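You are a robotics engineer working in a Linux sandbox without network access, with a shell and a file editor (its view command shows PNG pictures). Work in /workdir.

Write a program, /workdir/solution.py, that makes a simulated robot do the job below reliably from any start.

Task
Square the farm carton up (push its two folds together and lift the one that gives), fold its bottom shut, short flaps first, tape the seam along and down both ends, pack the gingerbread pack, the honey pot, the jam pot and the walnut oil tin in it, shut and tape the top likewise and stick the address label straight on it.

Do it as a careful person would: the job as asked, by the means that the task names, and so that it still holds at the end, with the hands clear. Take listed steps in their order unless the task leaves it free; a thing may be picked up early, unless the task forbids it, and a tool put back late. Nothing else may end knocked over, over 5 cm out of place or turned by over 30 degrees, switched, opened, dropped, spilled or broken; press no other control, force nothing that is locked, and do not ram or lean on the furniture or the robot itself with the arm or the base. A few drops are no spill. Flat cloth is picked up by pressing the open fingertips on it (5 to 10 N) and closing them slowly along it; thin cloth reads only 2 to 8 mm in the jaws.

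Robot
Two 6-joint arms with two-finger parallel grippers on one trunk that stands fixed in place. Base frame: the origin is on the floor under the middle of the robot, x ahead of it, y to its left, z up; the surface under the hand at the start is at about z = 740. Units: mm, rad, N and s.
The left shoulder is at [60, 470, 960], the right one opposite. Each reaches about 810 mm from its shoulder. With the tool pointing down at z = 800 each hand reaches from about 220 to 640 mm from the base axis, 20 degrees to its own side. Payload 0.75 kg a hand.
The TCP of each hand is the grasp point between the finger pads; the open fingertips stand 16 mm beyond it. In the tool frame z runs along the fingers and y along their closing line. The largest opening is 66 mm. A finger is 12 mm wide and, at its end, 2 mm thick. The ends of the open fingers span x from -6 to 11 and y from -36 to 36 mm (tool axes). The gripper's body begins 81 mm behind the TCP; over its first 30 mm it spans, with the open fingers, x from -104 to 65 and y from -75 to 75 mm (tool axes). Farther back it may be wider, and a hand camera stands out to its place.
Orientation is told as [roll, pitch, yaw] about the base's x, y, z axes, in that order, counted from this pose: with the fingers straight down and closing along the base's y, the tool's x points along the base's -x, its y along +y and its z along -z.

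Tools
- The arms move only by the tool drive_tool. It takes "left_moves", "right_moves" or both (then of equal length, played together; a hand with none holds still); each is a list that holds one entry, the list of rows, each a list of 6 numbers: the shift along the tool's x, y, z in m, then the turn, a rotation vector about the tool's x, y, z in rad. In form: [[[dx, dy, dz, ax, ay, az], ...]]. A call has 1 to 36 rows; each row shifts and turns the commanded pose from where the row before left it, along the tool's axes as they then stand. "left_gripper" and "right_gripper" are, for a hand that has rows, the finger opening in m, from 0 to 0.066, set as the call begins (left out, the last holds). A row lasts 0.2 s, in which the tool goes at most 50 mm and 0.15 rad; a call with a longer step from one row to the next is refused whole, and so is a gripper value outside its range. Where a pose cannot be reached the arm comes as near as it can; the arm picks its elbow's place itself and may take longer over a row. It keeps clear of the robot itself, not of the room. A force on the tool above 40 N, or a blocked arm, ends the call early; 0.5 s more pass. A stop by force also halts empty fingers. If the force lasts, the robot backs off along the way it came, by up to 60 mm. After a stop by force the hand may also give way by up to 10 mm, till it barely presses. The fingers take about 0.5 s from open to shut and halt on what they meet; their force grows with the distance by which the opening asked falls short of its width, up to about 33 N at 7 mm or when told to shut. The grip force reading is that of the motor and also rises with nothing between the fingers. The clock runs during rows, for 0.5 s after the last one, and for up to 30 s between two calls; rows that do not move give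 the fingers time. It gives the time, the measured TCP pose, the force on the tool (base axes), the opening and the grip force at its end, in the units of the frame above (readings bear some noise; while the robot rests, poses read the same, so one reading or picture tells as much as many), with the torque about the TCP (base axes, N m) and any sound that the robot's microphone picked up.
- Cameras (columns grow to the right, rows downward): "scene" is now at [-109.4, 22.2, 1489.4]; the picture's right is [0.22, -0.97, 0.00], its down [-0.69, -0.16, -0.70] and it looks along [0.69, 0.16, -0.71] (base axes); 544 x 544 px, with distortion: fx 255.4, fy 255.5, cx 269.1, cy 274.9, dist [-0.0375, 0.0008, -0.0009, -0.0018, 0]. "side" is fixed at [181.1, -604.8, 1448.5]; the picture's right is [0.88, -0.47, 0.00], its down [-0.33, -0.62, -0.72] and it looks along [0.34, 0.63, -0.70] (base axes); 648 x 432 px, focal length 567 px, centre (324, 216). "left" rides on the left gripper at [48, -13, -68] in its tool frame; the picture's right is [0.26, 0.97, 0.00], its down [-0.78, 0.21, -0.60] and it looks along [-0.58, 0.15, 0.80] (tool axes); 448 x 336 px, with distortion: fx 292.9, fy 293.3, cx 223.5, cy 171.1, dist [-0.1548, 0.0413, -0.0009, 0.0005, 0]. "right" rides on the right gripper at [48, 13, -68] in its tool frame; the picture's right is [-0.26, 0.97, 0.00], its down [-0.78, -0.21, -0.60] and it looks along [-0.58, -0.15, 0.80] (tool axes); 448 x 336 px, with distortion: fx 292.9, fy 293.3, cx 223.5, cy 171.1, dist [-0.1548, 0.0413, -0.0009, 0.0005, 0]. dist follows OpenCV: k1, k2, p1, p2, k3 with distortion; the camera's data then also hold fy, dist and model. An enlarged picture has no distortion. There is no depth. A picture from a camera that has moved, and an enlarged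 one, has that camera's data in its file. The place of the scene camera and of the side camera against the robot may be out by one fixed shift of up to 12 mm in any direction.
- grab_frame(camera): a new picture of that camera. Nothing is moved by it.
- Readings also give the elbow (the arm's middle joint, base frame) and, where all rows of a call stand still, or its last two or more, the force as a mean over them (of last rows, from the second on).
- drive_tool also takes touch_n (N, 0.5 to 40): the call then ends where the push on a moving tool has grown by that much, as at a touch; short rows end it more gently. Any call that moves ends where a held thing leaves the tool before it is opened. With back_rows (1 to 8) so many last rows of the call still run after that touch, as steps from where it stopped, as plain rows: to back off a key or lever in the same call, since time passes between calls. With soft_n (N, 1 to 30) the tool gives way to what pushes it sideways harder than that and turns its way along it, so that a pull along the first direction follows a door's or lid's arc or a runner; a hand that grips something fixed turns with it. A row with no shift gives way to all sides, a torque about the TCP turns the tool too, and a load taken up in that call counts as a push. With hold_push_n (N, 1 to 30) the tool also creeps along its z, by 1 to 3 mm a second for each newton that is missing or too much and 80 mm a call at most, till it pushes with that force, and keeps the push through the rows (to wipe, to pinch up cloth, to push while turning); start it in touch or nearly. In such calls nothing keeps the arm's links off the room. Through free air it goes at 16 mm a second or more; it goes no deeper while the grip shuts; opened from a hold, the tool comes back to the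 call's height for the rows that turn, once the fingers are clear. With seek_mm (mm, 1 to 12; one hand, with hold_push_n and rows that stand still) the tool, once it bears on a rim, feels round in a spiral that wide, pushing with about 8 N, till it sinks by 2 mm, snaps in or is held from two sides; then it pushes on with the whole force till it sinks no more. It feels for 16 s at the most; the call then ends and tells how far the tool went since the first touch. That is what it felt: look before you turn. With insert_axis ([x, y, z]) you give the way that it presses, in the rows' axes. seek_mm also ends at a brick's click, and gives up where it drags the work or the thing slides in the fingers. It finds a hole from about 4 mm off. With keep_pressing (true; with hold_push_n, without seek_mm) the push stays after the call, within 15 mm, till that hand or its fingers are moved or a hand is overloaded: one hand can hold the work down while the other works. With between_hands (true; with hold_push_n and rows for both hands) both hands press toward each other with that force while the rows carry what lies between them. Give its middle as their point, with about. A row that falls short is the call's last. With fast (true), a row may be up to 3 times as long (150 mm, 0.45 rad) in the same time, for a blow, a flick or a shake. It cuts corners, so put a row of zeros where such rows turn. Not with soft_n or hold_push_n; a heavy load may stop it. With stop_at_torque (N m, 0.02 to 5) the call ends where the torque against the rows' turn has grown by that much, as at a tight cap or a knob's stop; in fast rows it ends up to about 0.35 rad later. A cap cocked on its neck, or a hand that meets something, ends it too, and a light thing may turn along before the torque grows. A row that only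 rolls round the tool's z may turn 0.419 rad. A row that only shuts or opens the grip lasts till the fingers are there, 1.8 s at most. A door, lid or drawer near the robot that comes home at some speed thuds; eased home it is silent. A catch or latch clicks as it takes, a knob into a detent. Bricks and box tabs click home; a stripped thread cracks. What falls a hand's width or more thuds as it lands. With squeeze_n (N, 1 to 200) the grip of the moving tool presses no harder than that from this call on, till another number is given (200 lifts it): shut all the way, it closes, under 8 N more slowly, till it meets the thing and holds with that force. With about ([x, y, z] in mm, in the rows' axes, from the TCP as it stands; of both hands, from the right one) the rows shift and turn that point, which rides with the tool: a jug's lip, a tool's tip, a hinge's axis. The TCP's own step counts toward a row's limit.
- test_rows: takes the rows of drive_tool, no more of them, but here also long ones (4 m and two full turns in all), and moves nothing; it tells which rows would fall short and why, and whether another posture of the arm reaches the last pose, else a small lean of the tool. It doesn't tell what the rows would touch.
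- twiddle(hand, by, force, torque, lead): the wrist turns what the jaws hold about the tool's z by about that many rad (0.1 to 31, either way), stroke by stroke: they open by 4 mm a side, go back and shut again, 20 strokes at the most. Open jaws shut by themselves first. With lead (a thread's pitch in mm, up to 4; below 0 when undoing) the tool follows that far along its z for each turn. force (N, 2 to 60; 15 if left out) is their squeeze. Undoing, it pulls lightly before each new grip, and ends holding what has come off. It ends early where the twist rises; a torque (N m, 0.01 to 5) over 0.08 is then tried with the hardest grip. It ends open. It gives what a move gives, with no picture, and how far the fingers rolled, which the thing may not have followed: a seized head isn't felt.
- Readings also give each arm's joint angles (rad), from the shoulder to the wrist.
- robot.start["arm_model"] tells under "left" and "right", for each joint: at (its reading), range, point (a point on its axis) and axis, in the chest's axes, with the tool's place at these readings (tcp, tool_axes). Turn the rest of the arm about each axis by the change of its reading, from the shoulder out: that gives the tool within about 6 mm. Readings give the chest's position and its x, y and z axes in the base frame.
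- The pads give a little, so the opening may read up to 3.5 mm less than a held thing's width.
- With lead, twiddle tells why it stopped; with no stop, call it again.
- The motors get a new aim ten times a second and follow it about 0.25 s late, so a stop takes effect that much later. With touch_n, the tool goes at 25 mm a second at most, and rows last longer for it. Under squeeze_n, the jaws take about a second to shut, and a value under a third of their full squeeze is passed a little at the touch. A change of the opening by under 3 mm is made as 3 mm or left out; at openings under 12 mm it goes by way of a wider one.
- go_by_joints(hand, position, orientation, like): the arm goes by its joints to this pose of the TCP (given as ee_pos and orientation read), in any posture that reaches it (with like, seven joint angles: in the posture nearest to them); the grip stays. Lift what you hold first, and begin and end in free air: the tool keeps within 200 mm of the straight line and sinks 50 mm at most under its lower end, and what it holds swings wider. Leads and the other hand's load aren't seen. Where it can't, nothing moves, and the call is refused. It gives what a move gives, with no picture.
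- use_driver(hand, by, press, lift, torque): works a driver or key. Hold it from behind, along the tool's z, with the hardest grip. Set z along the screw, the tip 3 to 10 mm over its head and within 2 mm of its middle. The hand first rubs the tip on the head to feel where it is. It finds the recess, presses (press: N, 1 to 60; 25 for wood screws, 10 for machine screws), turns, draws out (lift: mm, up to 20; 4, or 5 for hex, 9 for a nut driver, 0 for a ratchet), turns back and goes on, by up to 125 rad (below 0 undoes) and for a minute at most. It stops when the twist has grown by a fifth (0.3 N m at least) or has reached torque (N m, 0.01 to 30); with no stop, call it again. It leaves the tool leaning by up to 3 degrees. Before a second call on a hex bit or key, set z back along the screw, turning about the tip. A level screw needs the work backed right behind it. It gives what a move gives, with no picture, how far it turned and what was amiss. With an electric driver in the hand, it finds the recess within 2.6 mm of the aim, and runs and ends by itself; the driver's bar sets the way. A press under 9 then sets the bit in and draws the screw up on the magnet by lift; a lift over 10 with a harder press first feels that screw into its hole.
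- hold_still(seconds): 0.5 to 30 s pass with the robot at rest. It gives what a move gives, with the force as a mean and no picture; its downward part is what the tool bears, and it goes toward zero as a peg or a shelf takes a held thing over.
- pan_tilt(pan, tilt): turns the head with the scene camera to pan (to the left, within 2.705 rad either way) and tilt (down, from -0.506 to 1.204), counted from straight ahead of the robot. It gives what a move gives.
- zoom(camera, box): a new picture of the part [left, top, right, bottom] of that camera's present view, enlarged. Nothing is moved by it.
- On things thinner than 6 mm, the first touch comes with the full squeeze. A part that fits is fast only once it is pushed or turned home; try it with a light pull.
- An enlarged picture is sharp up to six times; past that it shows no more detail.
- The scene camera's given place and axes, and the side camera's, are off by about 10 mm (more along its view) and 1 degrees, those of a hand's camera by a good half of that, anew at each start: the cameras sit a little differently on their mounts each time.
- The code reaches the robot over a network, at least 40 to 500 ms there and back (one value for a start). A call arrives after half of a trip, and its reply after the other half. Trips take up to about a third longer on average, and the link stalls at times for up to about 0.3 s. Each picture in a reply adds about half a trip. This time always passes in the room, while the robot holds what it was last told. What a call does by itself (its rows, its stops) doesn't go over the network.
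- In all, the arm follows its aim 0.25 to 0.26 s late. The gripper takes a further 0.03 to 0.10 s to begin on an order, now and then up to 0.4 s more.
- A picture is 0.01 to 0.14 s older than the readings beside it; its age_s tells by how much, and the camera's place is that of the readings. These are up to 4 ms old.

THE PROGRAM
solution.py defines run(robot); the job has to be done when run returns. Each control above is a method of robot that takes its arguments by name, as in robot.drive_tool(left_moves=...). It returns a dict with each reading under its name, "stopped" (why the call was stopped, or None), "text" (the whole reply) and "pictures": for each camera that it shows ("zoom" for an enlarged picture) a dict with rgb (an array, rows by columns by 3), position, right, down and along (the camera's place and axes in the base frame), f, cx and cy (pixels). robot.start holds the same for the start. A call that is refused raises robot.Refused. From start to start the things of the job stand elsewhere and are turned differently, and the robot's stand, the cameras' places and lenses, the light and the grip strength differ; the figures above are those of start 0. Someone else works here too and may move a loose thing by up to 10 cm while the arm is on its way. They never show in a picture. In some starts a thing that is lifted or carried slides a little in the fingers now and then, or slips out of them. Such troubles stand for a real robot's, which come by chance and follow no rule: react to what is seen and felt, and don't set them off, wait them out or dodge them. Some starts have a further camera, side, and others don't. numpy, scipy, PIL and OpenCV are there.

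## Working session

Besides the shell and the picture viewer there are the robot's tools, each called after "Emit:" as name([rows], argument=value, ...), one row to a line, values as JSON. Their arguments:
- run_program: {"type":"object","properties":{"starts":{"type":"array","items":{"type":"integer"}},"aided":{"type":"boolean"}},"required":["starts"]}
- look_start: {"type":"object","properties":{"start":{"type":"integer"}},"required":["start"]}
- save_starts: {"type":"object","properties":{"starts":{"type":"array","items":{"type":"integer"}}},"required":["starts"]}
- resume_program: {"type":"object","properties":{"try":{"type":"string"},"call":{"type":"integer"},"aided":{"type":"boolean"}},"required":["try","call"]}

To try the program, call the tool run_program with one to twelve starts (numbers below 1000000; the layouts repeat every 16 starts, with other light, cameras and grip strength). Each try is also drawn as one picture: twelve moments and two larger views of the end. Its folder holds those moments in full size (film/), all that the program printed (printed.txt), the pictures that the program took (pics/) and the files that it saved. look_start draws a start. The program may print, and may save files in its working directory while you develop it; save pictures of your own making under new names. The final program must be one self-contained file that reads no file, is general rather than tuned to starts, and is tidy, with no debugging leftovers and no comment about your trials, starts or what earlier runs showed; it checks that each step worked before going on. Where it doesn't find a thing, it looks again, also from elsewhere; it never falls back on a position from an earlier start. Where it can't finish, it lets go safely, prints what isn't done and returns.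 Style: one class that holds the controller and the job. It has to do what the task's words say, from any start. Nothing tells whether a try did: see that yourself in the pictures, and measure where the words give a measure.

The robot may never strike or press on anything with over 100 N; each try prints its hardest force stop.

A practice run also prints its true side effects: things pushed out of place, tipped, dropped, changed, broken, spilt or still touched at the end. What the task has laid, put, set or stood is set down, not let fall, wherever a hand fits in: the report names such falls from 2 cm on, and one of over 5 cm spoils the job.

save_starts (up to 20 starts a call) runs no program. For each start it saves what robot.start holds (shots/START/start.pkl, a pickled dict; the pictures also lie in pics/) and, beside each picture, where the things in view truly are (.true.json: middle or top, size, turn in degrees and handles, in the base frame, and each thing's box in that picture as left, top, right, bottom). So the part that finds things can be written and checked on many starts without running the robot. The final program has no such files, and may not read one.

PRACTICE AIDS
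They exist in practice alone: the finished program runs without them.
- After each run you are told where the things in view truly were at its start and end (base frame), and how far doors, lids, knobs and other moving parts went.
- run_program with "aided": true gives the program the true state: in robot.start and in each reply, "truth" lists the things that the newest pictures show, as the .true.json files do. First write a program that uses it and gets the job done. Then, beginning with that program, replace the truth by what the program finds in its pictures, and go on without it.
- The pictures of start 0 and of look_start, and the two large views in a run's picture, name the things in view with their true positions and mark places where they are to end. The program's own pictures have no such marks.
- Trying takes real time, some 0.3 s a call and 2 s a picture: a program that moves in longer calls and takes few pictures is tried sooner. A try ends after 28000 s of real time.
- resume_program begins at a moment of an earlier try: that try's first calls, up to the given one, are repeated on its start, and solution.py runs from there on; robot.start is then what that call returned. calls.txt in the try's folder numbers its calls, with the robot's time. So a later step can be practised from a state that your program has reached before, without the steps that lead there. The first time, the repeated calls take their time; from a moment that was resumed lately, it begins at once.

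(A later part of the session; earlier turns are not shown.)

View /workdir/tmp/m.png

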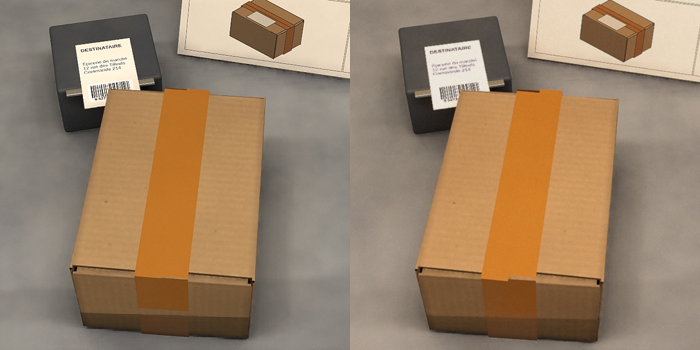

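```bash
cd /workdir && cmp solution.py tmp/final_177.py && echo identical && python3 -c "import ast;t=ast.parse(open('solution.py').read());print([ (type(n).__name__,n.name) for n in t.body if isinstance(n,(ast.ClassDef,ast.FunctionDef)) and (n.name=='run' or isinstance(n,ast.ClassDef))])" && wc -l solution.py && grep -nE "open\(|pickle|truth|imwrite|\.save\(" solution.py | head
```

```text
identical
[('ClassDef', 'Failed'), ('ClassDef', 'Stopped'), ('ClassDef', 'CartonPacker'), ('FunctionDef', 'run')]
2122 solution.py
1340:    def pry_open(self, front, height):
1466:                if not self.pry_open(flat @ shift(along, 81), height):
```

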